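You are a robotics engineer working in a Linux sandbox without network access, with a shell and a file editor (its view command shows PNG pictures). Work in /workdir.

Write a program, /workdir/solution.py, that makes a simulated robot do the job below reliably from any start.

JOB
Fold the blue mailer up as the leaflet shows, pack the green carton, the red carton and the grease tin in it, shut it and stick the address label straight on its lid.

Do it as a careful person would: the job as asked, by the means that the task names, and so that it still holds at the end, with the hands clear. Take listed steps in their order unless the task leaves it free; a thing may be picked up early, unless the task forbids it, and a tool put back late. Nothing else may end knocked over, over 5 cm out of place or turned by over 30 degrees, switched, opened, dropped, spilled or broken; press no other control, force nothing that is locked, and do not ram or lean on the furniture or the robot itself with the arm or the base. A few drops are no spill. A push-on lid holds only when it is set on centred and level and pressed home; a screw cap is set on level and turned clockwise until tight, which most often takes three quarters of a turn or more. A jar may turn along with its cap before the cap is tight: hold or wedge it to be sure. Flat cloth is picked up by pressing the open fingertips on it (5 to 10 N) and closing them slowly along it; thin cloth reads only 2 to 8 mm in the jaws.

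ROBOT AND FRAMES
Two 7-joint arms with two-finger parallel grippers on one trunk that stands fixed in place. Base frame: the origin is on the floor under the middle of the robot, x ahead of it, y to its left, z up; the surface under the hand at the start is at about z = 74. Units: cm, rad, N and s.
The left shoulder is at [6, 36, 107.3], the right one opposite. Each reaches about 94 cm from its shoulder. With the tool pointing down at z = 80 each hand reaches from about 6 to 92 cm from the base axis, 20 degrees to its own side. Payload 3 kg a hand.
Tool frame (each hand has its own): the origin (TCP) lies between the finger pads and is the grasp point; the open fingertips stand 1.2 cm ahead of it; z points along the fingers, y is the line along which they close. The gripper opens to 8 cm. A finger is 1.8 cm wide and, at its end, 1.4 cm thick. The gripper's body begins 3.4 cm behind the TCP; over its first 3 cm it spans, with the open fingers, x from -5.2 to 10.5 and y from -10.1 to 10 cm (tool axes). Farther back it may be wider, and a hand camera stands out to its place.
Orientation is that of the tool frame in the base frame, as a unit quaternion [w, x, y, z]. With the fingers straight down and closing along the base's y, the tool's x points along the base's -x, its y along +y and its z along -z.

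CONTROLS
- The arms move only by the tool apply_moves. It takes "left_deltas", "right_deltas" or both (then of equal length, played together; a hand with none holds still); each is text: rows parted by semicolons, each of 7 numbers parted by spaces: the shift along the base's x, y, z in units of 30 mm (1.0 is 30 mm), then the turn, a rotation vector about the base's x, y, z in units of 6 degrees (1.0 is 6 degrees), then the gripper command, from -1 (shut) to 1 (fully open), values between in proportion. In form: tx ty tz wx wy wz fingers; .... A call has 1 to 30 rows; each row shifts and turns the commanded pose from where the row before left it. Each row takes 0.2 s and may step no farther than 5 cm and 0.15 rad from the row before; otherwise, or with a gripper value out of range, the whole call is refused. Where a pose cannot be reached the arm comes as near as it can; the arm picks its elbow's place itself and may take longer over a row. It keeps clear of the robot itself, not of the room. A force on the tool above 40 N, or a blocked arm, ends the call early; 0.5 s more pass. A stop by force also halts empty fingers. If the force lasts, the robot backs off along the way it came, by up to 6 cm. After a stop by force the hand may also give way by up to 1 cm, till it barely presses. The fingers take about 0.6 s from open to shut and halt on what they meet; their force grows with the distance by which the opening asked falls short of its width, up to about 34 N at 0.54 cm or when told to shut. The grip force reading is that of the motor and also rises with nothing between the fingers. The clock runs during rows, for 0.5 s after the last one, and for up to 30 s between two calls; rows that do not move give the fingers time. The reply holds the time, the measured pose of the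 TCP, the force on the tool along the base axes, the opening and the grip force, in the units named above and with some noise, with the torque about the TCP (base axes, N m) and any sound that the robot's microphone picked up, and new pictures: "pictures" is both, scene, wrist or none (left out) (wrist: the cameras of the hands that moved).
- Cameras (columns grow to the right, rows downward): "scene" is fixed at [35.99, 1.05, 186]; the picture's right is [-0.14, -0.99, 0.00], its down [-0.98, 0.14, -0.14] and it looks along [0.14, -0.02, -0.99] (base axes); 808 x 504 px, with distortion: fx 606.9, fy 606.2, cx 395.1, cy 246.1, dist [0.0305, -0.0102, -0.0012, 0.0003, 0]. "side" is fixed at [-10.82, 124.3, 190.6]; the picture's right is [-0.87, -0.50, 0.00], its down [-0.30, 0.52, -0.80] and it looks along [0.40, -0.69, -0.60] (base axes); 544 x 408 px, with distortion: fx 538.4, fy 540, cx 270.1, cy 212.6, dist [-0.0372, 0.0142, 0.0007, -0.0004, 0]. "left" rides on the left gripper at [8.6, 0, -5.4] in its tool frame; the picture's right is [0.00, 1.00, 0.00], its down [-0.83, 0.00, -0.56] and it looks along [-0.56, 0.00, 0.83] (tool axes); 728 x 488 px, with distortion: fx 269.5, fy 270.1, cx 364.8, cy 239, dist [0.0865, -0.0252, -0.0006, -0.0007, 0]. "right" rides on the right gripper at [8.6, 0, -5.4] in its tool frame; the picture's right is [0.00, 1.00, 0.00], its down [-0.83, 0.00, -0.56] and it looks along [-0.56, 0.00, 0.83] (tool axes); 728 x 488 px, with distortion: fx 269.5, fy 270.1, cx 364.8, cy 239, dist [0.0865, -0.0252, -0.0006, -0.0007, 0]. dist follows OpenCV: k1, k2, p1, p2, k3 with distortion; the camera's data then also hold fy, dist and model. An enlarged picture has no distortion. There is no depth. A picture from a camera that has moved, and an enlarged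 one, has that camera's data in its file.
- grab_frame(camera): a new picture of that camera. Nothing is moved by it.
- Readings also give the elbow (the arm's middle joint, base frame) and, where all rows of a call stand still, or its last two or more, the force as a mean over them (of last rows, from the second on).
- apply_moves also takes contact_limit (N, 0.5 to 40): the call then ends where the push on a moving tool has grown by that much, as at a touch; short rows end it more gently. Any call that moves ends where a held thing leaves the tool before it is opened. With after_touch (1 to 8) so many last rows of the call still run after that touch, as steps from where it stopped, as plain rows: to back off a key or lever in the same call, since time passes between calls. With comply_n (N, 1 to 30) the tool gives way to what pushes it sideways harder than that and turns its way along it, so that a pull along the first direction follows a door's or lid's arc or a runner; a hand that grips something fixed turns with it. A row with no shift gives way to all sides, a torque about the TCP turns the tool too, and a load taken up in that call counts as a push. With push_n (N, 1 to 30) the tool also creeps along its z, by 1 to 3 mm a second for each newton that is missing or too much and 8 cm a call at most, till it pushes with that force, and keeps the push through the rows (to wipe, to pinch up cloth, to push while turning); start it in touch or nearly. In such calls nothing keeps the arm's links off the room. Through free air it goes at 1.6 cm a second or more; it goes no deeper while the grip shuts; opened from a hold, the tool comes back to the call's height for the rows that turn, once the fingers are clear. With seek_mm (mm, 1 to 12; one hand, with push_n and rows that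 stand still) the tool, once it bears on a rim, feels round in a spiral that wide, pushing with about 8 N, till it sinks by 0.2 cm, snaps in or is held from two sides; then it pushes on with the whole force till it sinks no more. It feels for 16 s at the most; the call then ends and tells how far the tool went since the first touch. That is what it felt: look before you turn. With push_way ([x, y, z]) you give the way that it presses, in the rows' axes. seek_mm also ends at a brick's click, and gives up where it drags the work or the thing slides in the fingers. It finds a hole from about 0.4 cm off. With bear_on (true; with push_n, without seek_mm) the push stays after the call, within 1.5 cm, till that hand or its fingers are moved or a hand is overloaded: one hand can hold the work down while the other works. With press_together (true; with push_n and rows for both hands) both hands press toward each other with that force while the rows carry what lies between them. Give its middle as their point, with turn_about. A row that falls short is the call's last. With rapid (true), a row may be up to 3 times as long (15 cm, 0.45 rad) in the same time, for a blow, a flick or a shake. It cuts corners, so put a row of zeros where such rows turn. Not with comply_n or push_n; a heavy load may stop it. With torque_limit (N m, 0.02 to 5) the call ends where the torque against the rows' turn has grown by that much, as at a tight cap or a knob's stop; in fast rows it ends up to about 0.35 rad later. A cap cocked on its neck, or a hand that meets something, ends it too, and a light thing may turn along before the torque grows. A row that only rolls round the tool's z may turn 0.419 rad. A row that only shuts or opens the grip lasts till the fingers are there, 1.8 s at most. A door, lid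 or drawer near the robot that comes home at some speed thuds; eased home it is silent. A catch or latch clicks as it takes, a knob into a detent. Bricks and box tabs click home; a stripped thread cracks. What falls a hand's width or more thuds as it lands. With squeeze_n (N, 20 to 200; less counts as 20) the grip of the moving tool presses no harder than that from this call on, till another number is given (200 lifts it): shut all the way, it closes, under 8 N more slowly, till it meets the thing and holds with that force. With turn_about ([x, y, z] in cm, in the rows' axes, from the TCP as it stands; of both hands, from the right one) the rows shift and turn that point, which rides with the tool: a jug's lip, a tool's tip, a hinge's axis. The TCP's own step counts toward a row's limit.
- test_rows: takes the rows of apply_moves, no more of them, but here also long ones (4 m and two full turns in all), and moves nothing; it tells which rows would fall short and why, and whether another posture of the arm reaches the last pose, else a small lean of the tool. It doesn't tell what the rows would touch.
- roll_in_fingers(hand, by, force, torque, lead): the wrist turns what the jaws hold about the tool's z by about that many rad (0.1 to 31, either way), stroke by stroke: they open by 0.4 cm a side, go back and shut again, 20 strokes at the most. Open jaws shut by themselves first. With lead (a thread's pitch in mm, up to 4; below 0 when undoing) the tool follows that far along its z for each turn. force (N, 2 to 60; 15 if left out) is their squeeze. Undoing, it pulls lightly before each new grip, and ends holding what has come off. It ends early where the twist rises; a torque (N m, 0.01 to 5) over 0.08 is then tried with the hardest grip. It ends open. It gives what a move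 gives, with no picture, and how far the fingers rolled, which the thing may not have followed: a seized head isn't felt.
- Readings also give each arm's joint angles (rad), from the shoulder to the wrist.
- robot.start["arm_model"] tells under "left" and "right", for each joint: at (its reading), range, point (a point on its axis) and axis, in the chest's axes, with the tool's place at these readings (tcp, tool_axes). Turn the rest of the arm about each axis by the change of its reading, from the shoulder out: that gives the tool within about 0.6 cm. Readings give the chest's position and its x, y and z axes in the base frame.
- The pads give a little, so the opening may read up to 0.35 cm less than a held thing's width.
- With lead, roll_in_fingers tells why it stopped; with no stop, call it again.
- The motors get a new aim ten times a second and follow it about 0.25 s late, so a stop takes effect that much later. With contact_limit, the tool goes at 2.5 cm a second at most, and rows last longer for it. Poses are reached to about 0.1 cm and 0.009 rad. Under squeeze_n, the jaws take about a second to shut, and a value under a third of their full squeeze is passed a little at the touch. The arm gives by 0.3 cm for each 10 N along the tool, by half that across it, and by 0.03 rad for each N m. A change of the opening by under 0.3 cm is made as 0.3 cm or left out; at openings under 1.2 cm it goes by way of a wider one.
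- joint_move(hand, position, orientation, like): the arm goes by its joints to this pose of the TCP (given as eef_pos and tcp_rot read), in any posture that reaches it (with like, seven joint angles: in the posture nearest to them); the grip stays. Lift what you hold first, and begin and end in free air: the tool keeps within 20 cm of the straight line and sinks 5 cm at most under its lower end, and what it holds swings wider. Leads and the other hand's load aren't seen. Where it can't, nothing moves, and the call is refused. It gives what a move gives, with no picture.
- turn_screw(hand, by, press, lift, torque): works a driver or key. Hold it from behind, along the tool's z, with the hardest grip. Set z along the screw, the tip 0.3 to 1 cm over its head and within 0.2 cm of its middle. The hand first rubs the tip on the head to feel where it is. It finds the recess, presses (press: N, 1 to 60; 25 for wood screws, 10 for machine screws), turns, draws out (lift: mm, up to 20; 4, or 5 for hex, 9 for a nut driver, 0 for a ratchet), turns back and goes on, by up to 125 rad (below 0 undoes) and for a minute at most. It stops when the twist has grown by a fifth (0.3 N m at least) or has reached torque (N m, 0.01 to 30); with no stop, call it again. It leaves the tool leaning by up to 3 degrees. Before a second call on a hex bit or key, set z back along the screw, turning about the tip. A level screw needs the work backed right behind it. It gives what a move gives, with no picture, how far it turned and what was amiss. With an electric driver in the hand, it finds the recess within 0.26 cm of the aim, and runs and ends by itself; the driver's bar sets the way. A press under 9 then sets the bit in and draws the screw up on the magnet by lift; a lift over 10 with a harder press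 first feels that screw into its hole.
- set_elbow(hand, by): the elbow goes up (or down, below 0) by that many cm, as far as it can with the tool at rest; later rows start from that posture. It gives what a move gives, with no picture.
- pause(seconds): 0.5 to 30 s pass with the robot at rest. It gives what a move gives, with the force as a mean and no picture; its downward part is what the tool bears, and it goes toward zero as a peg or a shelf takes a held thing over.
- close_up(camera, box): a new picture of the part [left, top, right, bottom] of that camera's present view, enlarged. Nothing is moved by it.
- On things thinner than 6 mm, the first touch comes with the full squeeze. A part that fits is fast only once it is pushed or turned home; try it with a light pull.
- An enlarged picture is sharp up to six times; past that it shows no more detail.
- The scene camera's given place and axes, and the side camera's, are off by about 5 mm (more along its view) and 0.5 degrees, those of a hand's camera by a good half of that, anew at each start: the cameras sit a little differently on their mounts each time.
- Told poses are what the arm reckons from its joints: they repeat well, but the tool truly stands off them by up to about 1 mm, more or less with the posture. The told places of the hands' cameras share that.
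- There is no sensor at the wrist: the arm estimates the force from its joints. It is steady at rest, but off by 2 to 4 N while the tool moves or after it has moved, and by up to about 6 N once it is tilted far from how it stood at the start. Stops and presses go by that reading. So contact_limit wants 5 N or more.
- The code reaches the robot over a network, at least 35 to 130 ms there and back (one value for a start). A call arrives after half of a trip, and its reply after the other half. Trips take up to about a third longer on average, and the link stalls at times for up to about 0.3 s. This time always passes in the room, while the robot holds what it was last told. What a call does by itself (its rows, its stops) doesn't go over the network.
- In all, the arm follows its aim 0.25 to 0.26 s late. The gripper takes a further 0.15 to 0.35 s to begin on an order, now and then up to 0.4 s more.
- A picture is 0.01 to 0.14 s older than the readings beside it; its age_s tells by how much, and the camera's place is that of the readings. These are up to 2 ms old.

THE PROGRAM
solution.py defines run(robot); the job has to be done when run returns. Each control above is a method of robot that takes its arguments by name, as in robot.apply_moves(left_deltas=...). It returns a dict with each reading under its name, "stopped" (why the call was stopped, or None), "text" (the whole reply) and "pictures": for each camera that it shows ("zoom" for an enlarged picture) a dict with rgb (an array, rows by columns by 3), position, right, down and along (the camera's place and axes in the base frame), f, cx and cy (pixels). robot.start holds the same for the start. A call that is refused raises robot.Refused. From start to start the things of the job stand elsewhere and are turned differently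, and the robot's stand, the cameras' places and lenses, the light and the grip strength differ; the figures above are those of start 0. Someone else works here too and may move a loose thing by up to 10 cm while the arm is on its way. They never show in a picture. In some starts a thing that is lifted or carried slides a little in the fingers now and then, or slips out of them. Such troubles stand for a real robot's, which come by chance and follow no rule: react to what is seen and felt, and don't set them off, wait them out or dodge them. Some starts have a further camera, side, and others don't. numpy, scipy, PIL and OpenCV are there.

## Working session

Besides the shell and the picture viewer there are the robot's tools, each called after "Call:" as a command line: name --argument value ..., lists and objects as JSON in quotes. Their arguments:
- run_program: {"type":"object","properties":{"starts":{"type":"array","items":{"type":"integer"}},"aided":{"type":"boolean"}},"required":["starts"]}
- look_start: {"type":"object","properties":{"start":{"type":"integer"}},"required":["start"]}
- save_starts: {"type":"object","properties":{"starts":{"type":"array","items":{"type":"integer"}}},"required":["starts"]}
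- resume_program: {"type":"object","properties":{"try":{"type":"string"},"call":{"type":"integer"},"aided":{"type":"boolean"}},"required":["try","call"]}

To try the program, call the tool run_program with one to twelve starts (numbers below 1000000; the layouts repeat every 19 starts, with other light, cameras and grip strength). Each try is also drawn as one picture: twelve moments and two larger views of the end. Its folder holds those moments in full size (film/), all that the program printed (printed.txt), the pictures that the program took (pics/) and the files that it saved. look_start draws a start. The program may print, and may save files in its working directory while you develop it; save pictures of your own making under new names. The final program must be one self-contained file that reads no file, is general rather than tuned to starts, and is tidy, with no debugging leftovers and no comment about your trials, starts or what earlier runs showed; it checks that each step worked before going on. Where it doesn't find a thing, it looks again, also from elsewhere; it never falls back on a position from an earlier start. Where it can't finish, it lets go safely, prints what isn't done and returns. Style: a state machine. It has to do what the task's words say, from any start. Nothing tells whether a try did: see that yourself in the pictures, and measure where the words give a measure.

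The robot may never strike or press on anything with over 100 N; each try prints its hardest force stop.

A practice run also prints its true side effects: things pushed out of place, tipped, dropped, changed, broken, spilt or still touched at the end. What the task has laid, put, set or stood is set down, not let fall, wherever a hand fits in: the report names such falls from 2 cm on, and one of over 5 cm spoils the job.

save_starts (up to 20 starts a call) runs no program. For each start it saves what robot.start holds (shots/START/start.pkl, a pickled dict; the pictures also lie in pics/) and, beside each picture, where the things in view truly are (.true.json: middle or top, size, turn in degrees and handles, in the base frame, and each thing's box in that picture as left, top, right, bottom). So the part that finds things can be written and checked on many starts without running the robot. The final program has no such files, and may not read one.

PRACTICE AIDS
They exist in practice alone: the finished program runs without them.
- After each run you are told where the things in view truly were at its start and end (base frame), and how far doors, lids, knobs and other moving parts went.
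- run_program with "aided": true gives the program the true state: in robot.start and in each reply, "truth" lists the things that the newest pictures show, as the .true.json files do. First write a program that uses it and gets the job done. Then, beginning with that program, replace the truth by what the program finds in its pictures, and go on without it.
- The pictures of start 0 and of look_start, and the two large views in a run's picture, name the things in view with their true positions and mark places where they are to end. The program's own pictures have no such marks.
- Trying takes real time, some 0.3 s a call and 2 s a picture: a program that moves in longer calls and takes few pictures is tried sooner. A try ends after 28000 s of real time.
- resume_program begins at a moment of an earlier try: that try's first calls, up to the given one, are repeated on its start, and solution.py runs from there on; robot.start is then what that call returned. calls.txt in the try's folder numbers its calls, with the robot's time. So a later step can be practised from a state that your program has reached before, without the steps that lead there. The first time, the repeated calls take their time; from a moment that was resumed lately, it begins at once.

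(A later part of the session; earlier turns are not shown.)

View /workdir/v/m1.png

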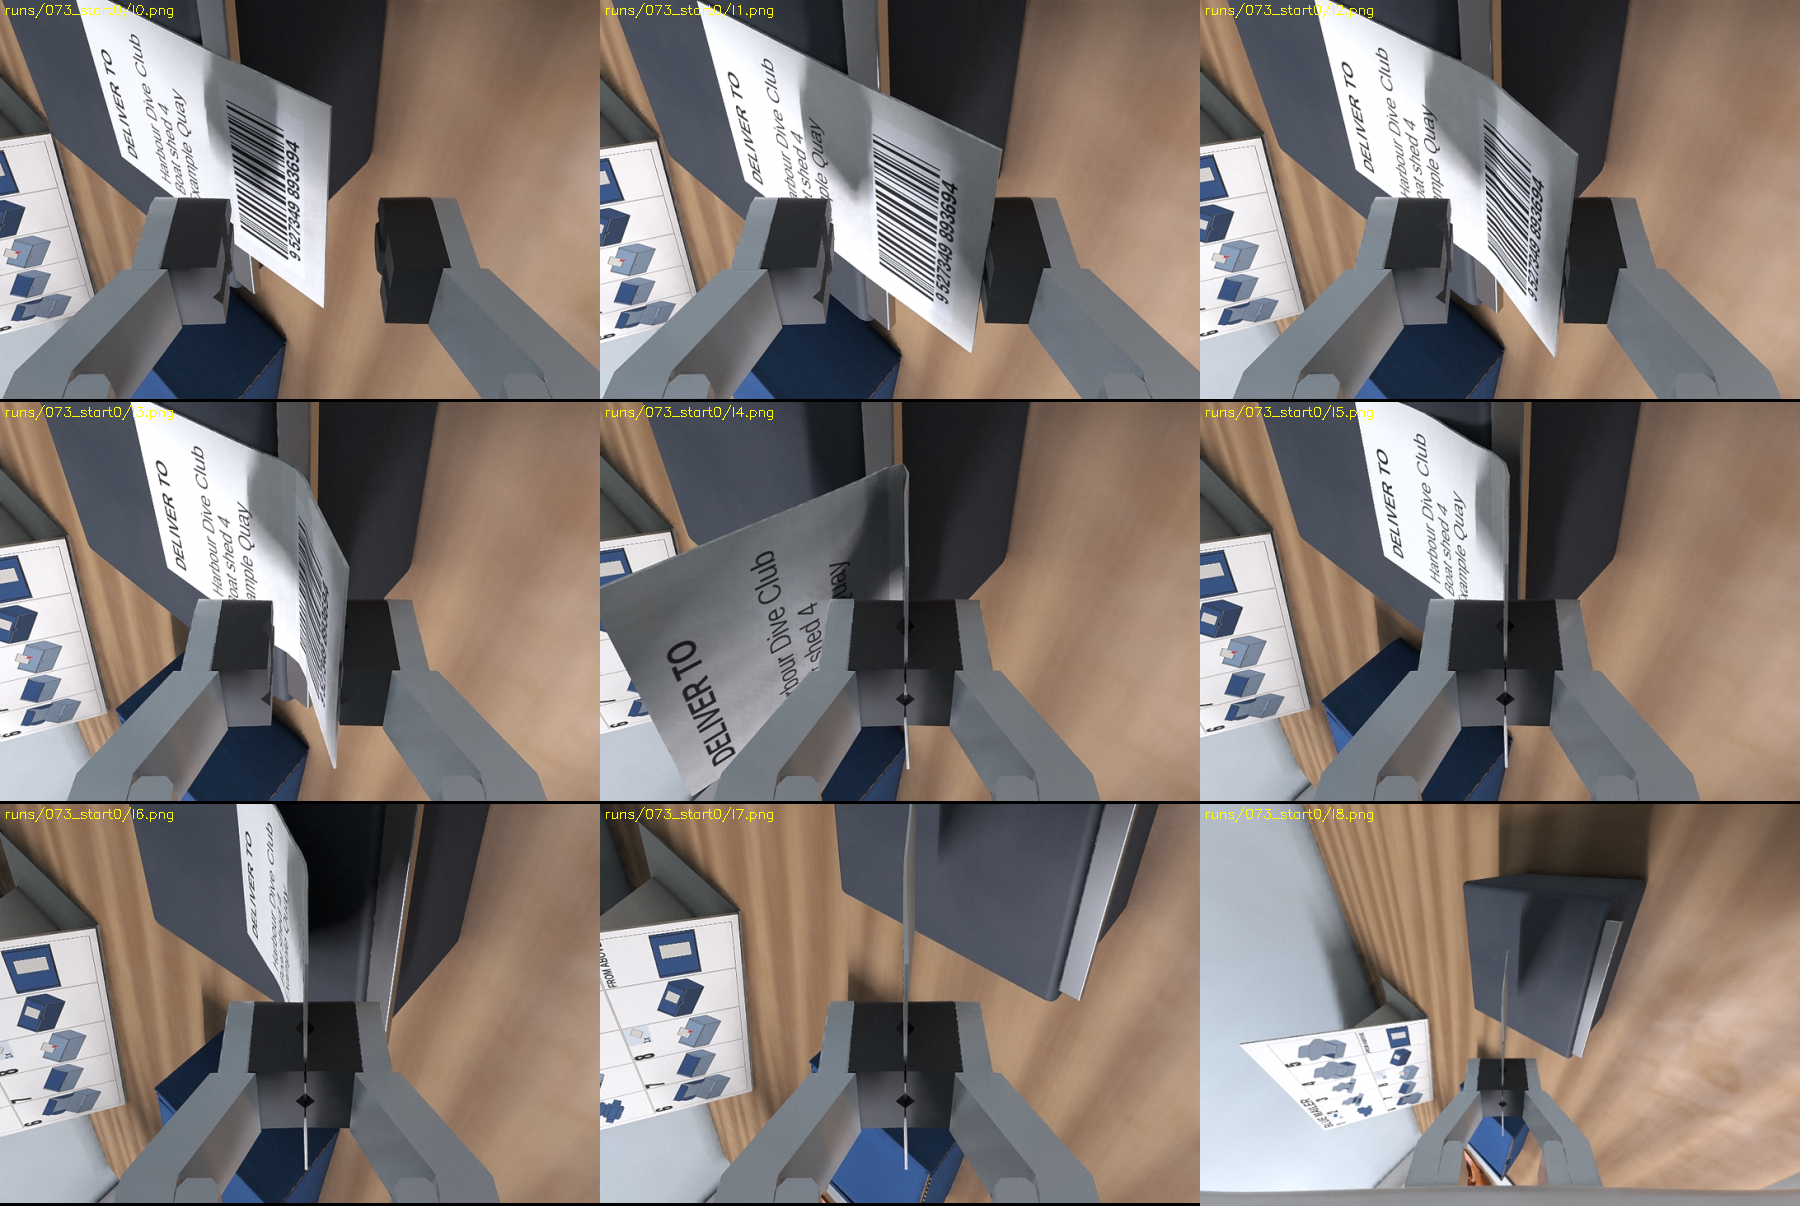

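```bash
cd /workdir; ls dev; wc -l dev/*.py; cat dev/lib.py dev/geo.py
```

```text
b.sh
c1.py
e1.py
e10.py
e11.py
e12.py
e13.py
e14.py
e15.py
e16.py
e17.py
e18.py
e19.py
e2.py
e20.py
e21.py
e22.py
e23.py
e24.py
e25.py
e26.py
e27.py
e28.py
e29.py
e3.py
e30.py
e31.py
e32.py
e33.py
e4.py
e5.py
e6.py
e7.py
e8.py
e9.py
geo.py
geo1.py
kin.py
last.sh
lay.py
lg.sh
lh.sh
lib.py
mont.py
p1.py
p2.py
p3.py
p4.py
plan.py
st.py
vis.py
   10 dev/c1.py
   19 dev/e1.py
   29 dev/e10.py
    9 dev/e11.py
   33 dev/e12.py
   37 dev/e13.py
   12 dev/e14.py
   11 dev/e15.py
   20 dev/e16.py
   22 dev/e17.py
    9 dev/e18.py
    7 dev/e19.py
   19 dev/e2.py
    8 dev/e20.py
   18 dev/e21.py
    6 dev/e22.py
   20 dev/e23.py
   11 dev/e24.py
   29 dev/e25.py
   10 dev/e26.py
    5 dev/e27.py
    7 dev/e28.py
   12 dev/e29.py
   22 dev/e3.py
    5 dev/e30.py
   10 dev/e31.py
    9 dev/e32.py
   19 dev/e33.py
   27 dev/e4.py
   27 dev/e5.py
   34 dev/e6.py
   29 dev/e7.py
   35 dev/e8.py
   25 dev/e9.py
   98 dev/geo.py
   20 dev/geo1.py
   25 dev/kin.py
   18 dev/lay.py
  162 dev/lib.py
   15 dev/mont.py
   24 dev/p1.py
    9 dev/p2.py
   17 dev/p3.py
   20 dev/p4.py
   44 dev/plan.py
  216 dev/st.py
   15 dev/vis.py
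 1288 total
import re, numpy as np, json, cv2, time
from scipy.spatial.transform import Rotation as Rot
np.set_printoptions(precision=2,suppress=True,linewidth=200)
LOG=open('log.txt','w')
def log(*a):
    print(*a,file=LOG); LOG.flush()
def save(name,p):
    cv2.imwrite(name+'.png',p['rgb'][:,:,::-1])
    json.dump({k:(v.tolist() if hasattr(v,'tolist') else v) for k,v in p.items() if k!='rgb'},open(name+'.json','w'))
def q2R(q): return Rot.from_quat([q[1],q[2],q[3],q[0]]).as_matrix()
def R2q(R):
    q=Rot.from_matrix(R).as_quat(); return [float(q[3]),float(q[0]),float(q[1]),float(q[2])]
def rv(v): return Rot.from_rotvec(v).as_matrix()
def Rx(d): return rv([np.radians(d),0,0])
def Ry(d): return rv([0,np.radians(d),0])
def Rz(d): return rv([0,0,np.radians(d)])
def unit(v): v=np.array(v,float); return v/np.linalg.norm(v)
def frame(z,x=None,y=None):
    z=unit(z)
    if x is not None:
        y=unit(np.cross(z,x)); x=np.cross(y,z)
    else:
        x=unit(np.cross(y,z)); y=np.cross(z,x)
    return np.array([x,y,z]).T
DOWN=np.array([[-1,0,0],[0,1,0],[0,0,-1.]])
A=lambda *a: np.array(a,float)
def split(R,h):
    z=R[:,2]; ax=np.cross([0,0,-1.],z); n=np.linalg.norm(ax); t=ax/max(n,1e-9)*np.arctan2(n,-z[2])
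    Q=rv(-t)@R@DOWN.T
    c=np.radians(75 if h=='right' else -75)
    return A(t[0],t[1],(np.arctan2(Q[1,0],Q[0,0])-c+np.pi)%(2*np.pi)-np.pi+c)
def join(a): return rv([a[0],a[1],0])@rv([0,0,a[2]])@DOWN
class Halt(Exception): pass
class Bot:
    strict=True; joints=False
    def __init__(s,robot):
        s.r=robot; s.s=dict(robot.start); s.n=0
        s.cmd={h:s.pose(h) for h in('left','right')}
        s.g={h:(0 if s.s[h+'_grip_force']>12 else s.s[h+'_opening']) for h in('left','right')}
        s.truth={}
        s.upd(robot.start)
    def upd(s,r):
        s.s.update({k:v for k,v in r.items()})
        for t in r.get('truth') or []: s.truth[t['name']]=t
    def pose(s,h): return np.array(s.s[h+'_eef_pos'],float),q2R(s.s[h+'_tcp_rot'])
    def call(s,name,**k):
        r=getattr(s.r,name)(**k); s.n+=1; s.upd(r); return r
    def move(s,step=3.0,ang=0.12,**k):
        """left=[(p,R,opening[,nrows]),...]"""
        paths={h:k.pop(h) for h in('left','right') if h in k}
        for h in paths:
            if isinstance(paths[h],tuple): paths[h]=[paths[h]]
        n=max(len(p) for p in paths.values())
        cur={h:s.cmd[h] for h in paths}; g=dict(s.g); seq={h:[] for h in paths}
        for i in range(n):
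            m=1; tg={}
            for h,pa in paths.items():
                w=pa[min(i,len(pa)-1)]
                p=cur[h][0] if w[0] is None else np.array(w[0],float)
                R=cur[h][1] if len(w)<2 or w[1] is None else w[1]
                if len(w)>2 and w[2] is not None: g[h]=w[2]
                a0=split(cur[h][1],h); da=split(R,h)-a0
                wv=max(Rot.from_matrix(join(a0+da*(t+.05))@join(a0+da*t).T).magnitude() for t in(0,.5,.95))*20
                m=max(m,int(np.ceil(np.linalg.norm(p-cur[h][0])/step-1e-6)),int(np.ceil(np.linalg.norm(wv)/ang-1e-6)))
                if len(w)>3 and i<len(pa): m=max(m,w[3])
                tg[h]=(p,R,(a0,da))
            for h,(p,R,wv) in tg.items():
                for j in range(1,m+1):
                    seq[h].append((cur[h][0]+(p-cur[h][0])*j/m, join(wv[0]+wv[1]*j/m), g[h]))
                cur[h]=(p,R)
        N=len(next(iter(seq.values())))
        a=-30
        while a+30<N:
            a+=30
            args=dict(k)
            for h in paths:
                p0,R0=s.cmd[h]; rows=[]
                for p,R,gg in seq[h][a:a+30]:
                    w=np.round(Rot.from_matrix(R@R0.T).as_rotvec(),4); R=rv(w)@R0; p=p0+np.round(p-p0,2)
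                    rows.append(' '.join('%.5f'%x for x in list((p-p0)/3)+list(np.degrees(w)/6)+[min(1,max(-1,gg/4-1))]))
                    p0,R0=p,R; s.g[h]=gg
                s.cmd[h]=(p0,R0); args[h+'_deltas']=';'.join(rows)
            r=s.call('apply_moves',**args)
            ex=[l for l in r['text'].split('\n') if not l.startswith(('left_','right_','chest','clock','stopped','stops so far')) and 'joints allow' not in l]
            log('#%d t=%.1f'%(s.n,r['clock']),*['| %s e%.2f F%d,%d,%d o%.2f el%d,%d'%(h[0],np.linalg.norm(np.array(r[h+'_eef_pos'])-s.cmd[h][0]),*np.round(r[h+'_force']),r[h+'_opening'],*r[h+'_elbow'][:2])+(' j'+','.join('%.1f'%x for x in r[h+'_joint angles']) if s.joints else '') for h in paths],(r['stopped'] or '')[:95],*[e[-130:] for e in ex])
            if 'left the tool' in (r['stopped'] or ''):
                for h in paths: s.cmd[h]=s.pose(h)
                a+=int(re.search(r'row (\d+)',r['stopped']).group(1))-31; continue
            s.bad=bool(r['stopped']) or 'out of reach' in r['text'] or any(np.linalg.norm(s.pose(h)[0]-s.cmd[h][0])>.45+.035*np.linalg.norm(r[h+'_force']) for h in paths)
            if s.bad:
                for h in paths: s.cmd[h]=s.pose(h)
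                if s.strict and not k.get('contact_limit'): raise Halt()
                break
        return r
    def snap(s,cam,name=None):
        p=s.call('grab_frame',camera=cam)['pictures'][cam]
        if name: save(name,p)
        return p
    def zoom(s,cam,box,name=None):
        p=s.call('close_up',camera=cam,box=[int(x) for x in box])['pictures']['zoom']
        if name: save(name,p)
        return p
    def zoom_at(s,cam,P,rad,name=None):
        c=s.r.start['pictures'][cam] if cam in s.r.start.get('pictures',{}) and cam in('scene','side') else None
        if c is None:
            if cam in('scene','side'):
                if not hasattr(s,'c_'+cam): setattr(s,'c_'+cam,s.snap(cam))
                c=getattr(s,'c_'+cam)
            else:
                p,R=s.pose(cam); c=dict(position=p+R@A(8.6,0,-5.4),right=R@A(0,1,0),down=R@A(-.83,0,-.56),along=R@A(-.56,0,.83),f=269.5,cx=364.8,cy=239,rgb=np.zeros((488,728)))
        d=np.array(P)-c['position']; z=d@c['along']; x=c['cx']+c['f']*(d@c['right'])/z; y=c['cy']+c['f']*(d@c['down'])/z; r=c['f']*rad/z
        H,W=c['rgb'].shape[:2]
        return s.zoom(cam,[max(0,x-r*1.4),max(0,y-r),min(W,x+r*1.4),min(H,y+r)],name)
PIV={'back wall':(0,5.66),'front wall':(0,-5.66),'left outer wall':(-9.83,0),'right outer wall':(9.83,0)}
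FLAT={'back wall':(0,5.66),'front wall':(0,-5.66),'left outer wall':(-9.83,0),'right outer wall':(9.83,0),
 'left inner wall':(-17.41,0),'right inner wall':(17.41,0),'left wall top':(-16.73,0),'right wall top':(16.73,0),'lid':(0,12.59),'tuck flap':(0,23.53),
 'left back ear':(-9.48,9.19),'right back ear':(9.48,9.19),'left front ear':(-9.48,-9.19),'right front ear':(9.48,-9.19),'left lid wing':(-8.7,17.9),'right lid wing':(8.7,17.9)}
class Fr:
    def __init__(s,x,y,yaw,z=74.0): s.o=A(x,y,z); s.R=Rz(yaw); s.yaw=yaw
    def p(s,*a): return s.o+s.R@(A(*a) if len(a)==3 else np.array(a[0],float))
    def inv(s,p): return s.R.T@(np.array(p)-s.o)
    def tip(s,tip,R,g=None,n=1,off=(0,0,1.2)):
        """waypoint that puts the tool point off at tip (mailer frame)"""
        Rb=s.R@R
        return (s.p(tip)-Rb@A(*off),Rb,g,n)
def truth_frame(b,flat=False):
    m=b.truth['blue mailer']; P=[(0,0)]; Q=[m['centre'][:2]]
    for n,uv in (FLAT if flat else PIV).items():
        t=b.truth.get('blue mailer '+n)
        if t: P.append(uv); Q.append(t['pivot'][:2])
    P=np.array(P,float);Q=np.array(Q,float); a=P-P.mean(0); c=Q-Q.mean(0)
    w=30.0
    yaw=np.degrees(np.arctan2((a[:,0]*c[:,1]-a[:,1]*c[:,0]).sum()+w*np.sin(np.radians(m['yaw'])),(a*c).sum()+w*np.cos(np.radians(m['yaw']))))
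    o=Q.mean(0)-Rz(yaw)[:2,:2]@P.mean(0)
    return Fr(o[0],o[1],yaw)
SHORT={'back wall':'B','front wall':'F','left outer wall':'Lo','right outer wall':'Ro','left inner wall':'Li','right inner wall':'Ri','left wall top':'Lt','right wall top':'Rt','lid':'lid','tuck flap':'tuck','left back ear':'LB','right back ear':'RB','left front ear':'LF','right front ear':'RF','left lid wing':'Lw','right lid wing':'Rw'}
def state(b,cams=('scene',),name=None,tag=''):
    b.truth={}
    for c in cams: b.snap(c,name and name+'_'+c)
    m=b.truth.get('blue mailer')
    log('   STATE',tag,name or '',m and (m['centre'],m['yaw'],m['tilt']),' '.join('%s=%g'%(SHORT[n],b.truth['blue mailer '+n]['now']) for n in SHORT if 'blue mailer '+n in b.truth and abs(b.truth['blue mailer '+n]['now'])>0.4))
# hand orientations in the mailer frame, named for the side that the camera stands on
def H(cam,lean=(0,0)):
    x={'F':A(0,-1,0),'B':A(0,1,0),'L':A(-1,0,0),'R':A(1,0,0)}[cam]
    R=frame(A(0,0,-1),x=x)
    return Ry(lean[0])@Rx(-lean[1])@R
def tipof(b,M,h,off=(0,0,1.2)): return M.inv(b.pose(h)[0]+b.pose(h)[1]@A(*off))
def angs(b): return ' '.join('%s=%g'%(SHORT[n],b.truth['blue mailer '+n]['now']) for n in SHORT if 'blue mailer '+n in b.truth and abs(b.truth['blue mailer '+n]['now'])>0.4)
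def peek(b,cam,name=None,tag='',at=None,rad=10):
    b.truth={}
    if at is None: b.snap(cam,name)
    else: b.zoom_at(cam,at,rad,name)
    m=b.truth.get('blue mailer')
    log('      >>',name or '',tag,m and (m['centre'],m['yaw'],m['tilt']),angs(b))
sin=lambda d: np.sin(np.radians(d))
cos=lambda d: np.cos(np.radians(d))

def run(robot):
    b=Bot(robot)
    try: main(b)
    except Halt:
        log('HALT'); peek(b,'scene','halt')
# ---- panel model (flat coordinates, cm)
CARD=.3
def _mir(P): return [(-u,v) for u,v in P]
def _sym(P): return P+_mir(P)[::-1]
PANEL={'floor':(None,None,None,_sym([(9.83,-5.66),(9.83,5.66)])),
 'F':('floor',(0,-5.66),(0,-1),_sym([(9.58,-5.66),(9.58,-12.56)])),
 'B':('floor',(0,5.66),(0,1),_sym([(9.58,5.66),(9.58,12.6)])),
 'lid':('B',(0,12.59),(0,1),_sym([(8.8,12.59),(8.8,23.58)])),
 'tuck':('lid',(0,23.53),(0,1),_sym([(8.26,23.53),(8.26,27.7),(7.6,29.2),(6.1,29.88)]))}
for _s,_n in((1,'R'),(-1,'L')):
    _m=(lambda P:P) if _s>0 else _mir
    PANEL[_n+'o']=('floor',(9.83*_s,0),(_s,0),_m([(9.83,-5.8),(16.85,-5.8),(16.85,5.8),(9.83,5.8)]))
    PANEL[_n+'t']=(_n+'o',(16.73*_s,0),(_s,0),_m([(16.73,-5.42),(17.41,-5.4),(17.41,5.4),(16.73,5.42)]))
    PANEL[_n+'i']=(_n+'t',(17.41*_s,0),(_s,0),_m([(17.41,-5.4),(24.16,-5.1),(24.16,5.1),(17.41,5.4)]))
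    PANEL[_n+'F']=('F',(9.48*_s,0),(_s,0),_m([(9.48,-12.38),(12.3,-12.2),(14.8,-10.8),(14.8,-6.35),(14.35,-5.96),(9.48,-5.96)]))
    PANEL[_n+'B']=('B',(9.48*_s,0),(_s,0),_m([(9.48,12.38),(12.3,12.2),(14.8,10.8),(14.8,6.35),(14.35,5.96),(9.48,5.96)]))
    PANEL[_n+'w']=('lid',(8.7*_s,0),(_s,0),_m([(8.7,12.83),(9.7,12.95),(10.7,13.35),(11.8,14.05),(12.9,15.1),(13.9,16.3),(14.72,17.5),(14.72,20.8),(8.7,22.93)]))
UP=A(0,0,1)
def placed(name,ang):
    """R,t that take flat coordinates of this panel to the mailer frame"""
    par,piv,out,_=PANEL[name]
    if par is None: return np.eye(3),np.zeros(3)
    R,t=placed(par,ang); p=A(*piv,CARD/2)
    Q=rv(np.cross(A(*out,0),UP)*np.radians(ang.get(name,0)))
    return R@Q,t+R@(p-Q@p)
def spot(name,ang,u,v,z=0):
    R,t=placed(name,ang); return R@A(u,v,z)+t
def finger_pts(g,sides):
    z=np.arange(1.28,-2.6,-.1)
    hx=np.interp(-z,[-1.28,-.93,.67,2.57],[.55,.87,.87,1.0]); th=np.interp(-z,[.67,2.57],[1.45,2.8])
    return np.array([[sx*hx[i],s*(g/2+k*th[i]),z[i]] for i in range(len(z)) for s in sides for sx in(-1,1) for k in(0,1)])
def touch(name,ang,R,g,sides,w,r,L,gap=0):
    """TCP (mailer frame) at which the fingers touch the outer face; the tip's nearest corner is r from the hinge, its middle at w along it"""
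    _,piv,out,_=PANEL[name]; out=A(*out,0); al=np.abs(np.cross(out,UP))
    Q,t=placed(name,ang); P=finger_pts(g,sides)@R.T@Q   # flat coordinates, relative to the TCP
    n=4*len(sides); pr=A(*piv,0)@out
    rad=P@out; a=r-rad[:n].min(); rad=rad+a
    p=out*(pr+a)+al*(w-(P[:n]@al).mean()); ext=np.array(PANEL[name][3])@al[:2]; k=(P+p)@al
    p=p-UP*(P[(rad<=L)&(k>=ext.min())&(k<=ext.max()),2].max()+gap)
    return Q@p+t
def hand_pts(g):
    def box(x,y,z,s=.6):
        G=np.stack(np.meshgrid(*[np.linspace(a,b,max(2,int((b-a)/s)+1)) for a,b in(x,y,z)],indexing='ij'),-1)
        m=np.ones(G.shape[:3],bool); m[1:-1,1:-1,1:-1]=False; return G[m]
    a=np.linspace(0,6.28,40)
    return {'finger':finger_pts(g,(1,-1)),'body':box((-2.2,2.2),(-10.2,10.2),(-11,-3.4)),'block':box((-5.3,-2.2),(-1.5,1.5),(-9.2,-4.6)),
      'cam':np.vstack([box((7.4,11.1),(-2.2,2.2),(-9.5,-6.3)),box((8.5,9.8),(-2.2,2.2),(-6.3,-5.2)),box((2,8),(-1,1),(-11.5,-9.5))]),
      'link7':np.array([[4.6*np.cos(t),4.6*np.sin(t),z] for t in a for z in np.arange(-26,-11,1.)])}
def dist_panel(name,ang,P):
    R,t=placed(name,ang); q=(P-t)@R; poly=np.array(PANEL[name][3]); a=poly; e=np.roll(poly,-1,0)-a
    d=q[:,None,:2]-a; k=np.clip((d*e).sum(-1)/(e*e).sum(-1),0,1); de=np.linalg.norm(d-k[...,None]*e,axis=-1).min(1)
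    cr=e[:,0]*d[...,1]-e[:,1]*d[...,0]; ins=(cr>=0).all(1)|(cr<=0).all(1)
    return np.hypot(np.where(ins,0,de),np.maximum(0,np.abs(q[:,2]-.15)-.15))
def clear(p,R,g,ang,lim=1.0):
    out=[]
    for part,P in hand_pts(g).items():
        P=P@R.T+p
        if P[:,2].min()<lim and part!='finger': out.append('%s-table %.1f'%(part,P[:,2].min()))
        for n in PANEL:
            d=dist_panel(n,ang,P).min()
            if d<lim: out.append('%s-%s %.1f'%(part,n,d))
    return ' '.join(out)
def hand(az,lean=0,roll=0):
    """tool down, camera toward azimuth az (0 = +u, -90 = front); lean toward the camera; roll leans toward az+90"""
    return Rz(az)@Rx(-roll)@Ry(lean)@frame(A(0,0,-1),x=A(1,0,0))
def wp(M,p,R,g=None,n=1): return (M.p(p),M.R@R,g,n)
def down(f,z0,zend): # slow approach
    n=int(np.ceil((z0+.4-zend)/.05))
    return [f(z0+3),f(z0+.9),f(z0+.4,3),f(z0+.4,1),f(zend,n)]
def apart(w1,w2):
    from scipy.spatial import cKDTree
    a=hand_pts(w1[2]); c=hand_pts(w2[2]); best=(99,)
    for n,P in a.items():
        T=cKDTree(P@w1[1].T+w1[0])
        for m,Q in c.items():
            best=min(best,(round(T.query(Q@w2[1].T+w2[0])[0].min(),1),n,m))
    return best
def extent(w):
    P=np.vstack(list(hand_pts(w[2]).values()))@w[1].T+w[0]
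    return 'u<%.1f(z<8) u<%.1f(z<3)'%(max(P[P[:,2]<8,0],default=0),max(P[P[:,2]<3,0],default=0))
def tilt(az,out=0,front=0):
    """tool down, camera toward az; the hand leans toward +u by out and toward the front by front"""
    return rv(np.radians([front,out,0]))@hand(az)
def room(p,R,g,ang,names,skip=()):
    best=(9,'')
    for part,P in hand_pts(g).items():
        P=P@R.T+p
        if part!='finger':
            m=P[:,0]>25.5
            if m.any(): best=min(best,(P[m,2].min()-2.4,part+'-goods'))
            best=min(best,(P[:,2].min(),part+'-table'))
        for n in names:
            if (part,n) not in skip: best=min(best,(dist_panel(n,ang,P).min(),part+'-'+n))
    return best
_hp=hand_pts; _HP={}
def hand_pts(g):
    if g not in _HP: _HP[g]=_hp(g)
    return _HP[g]
```

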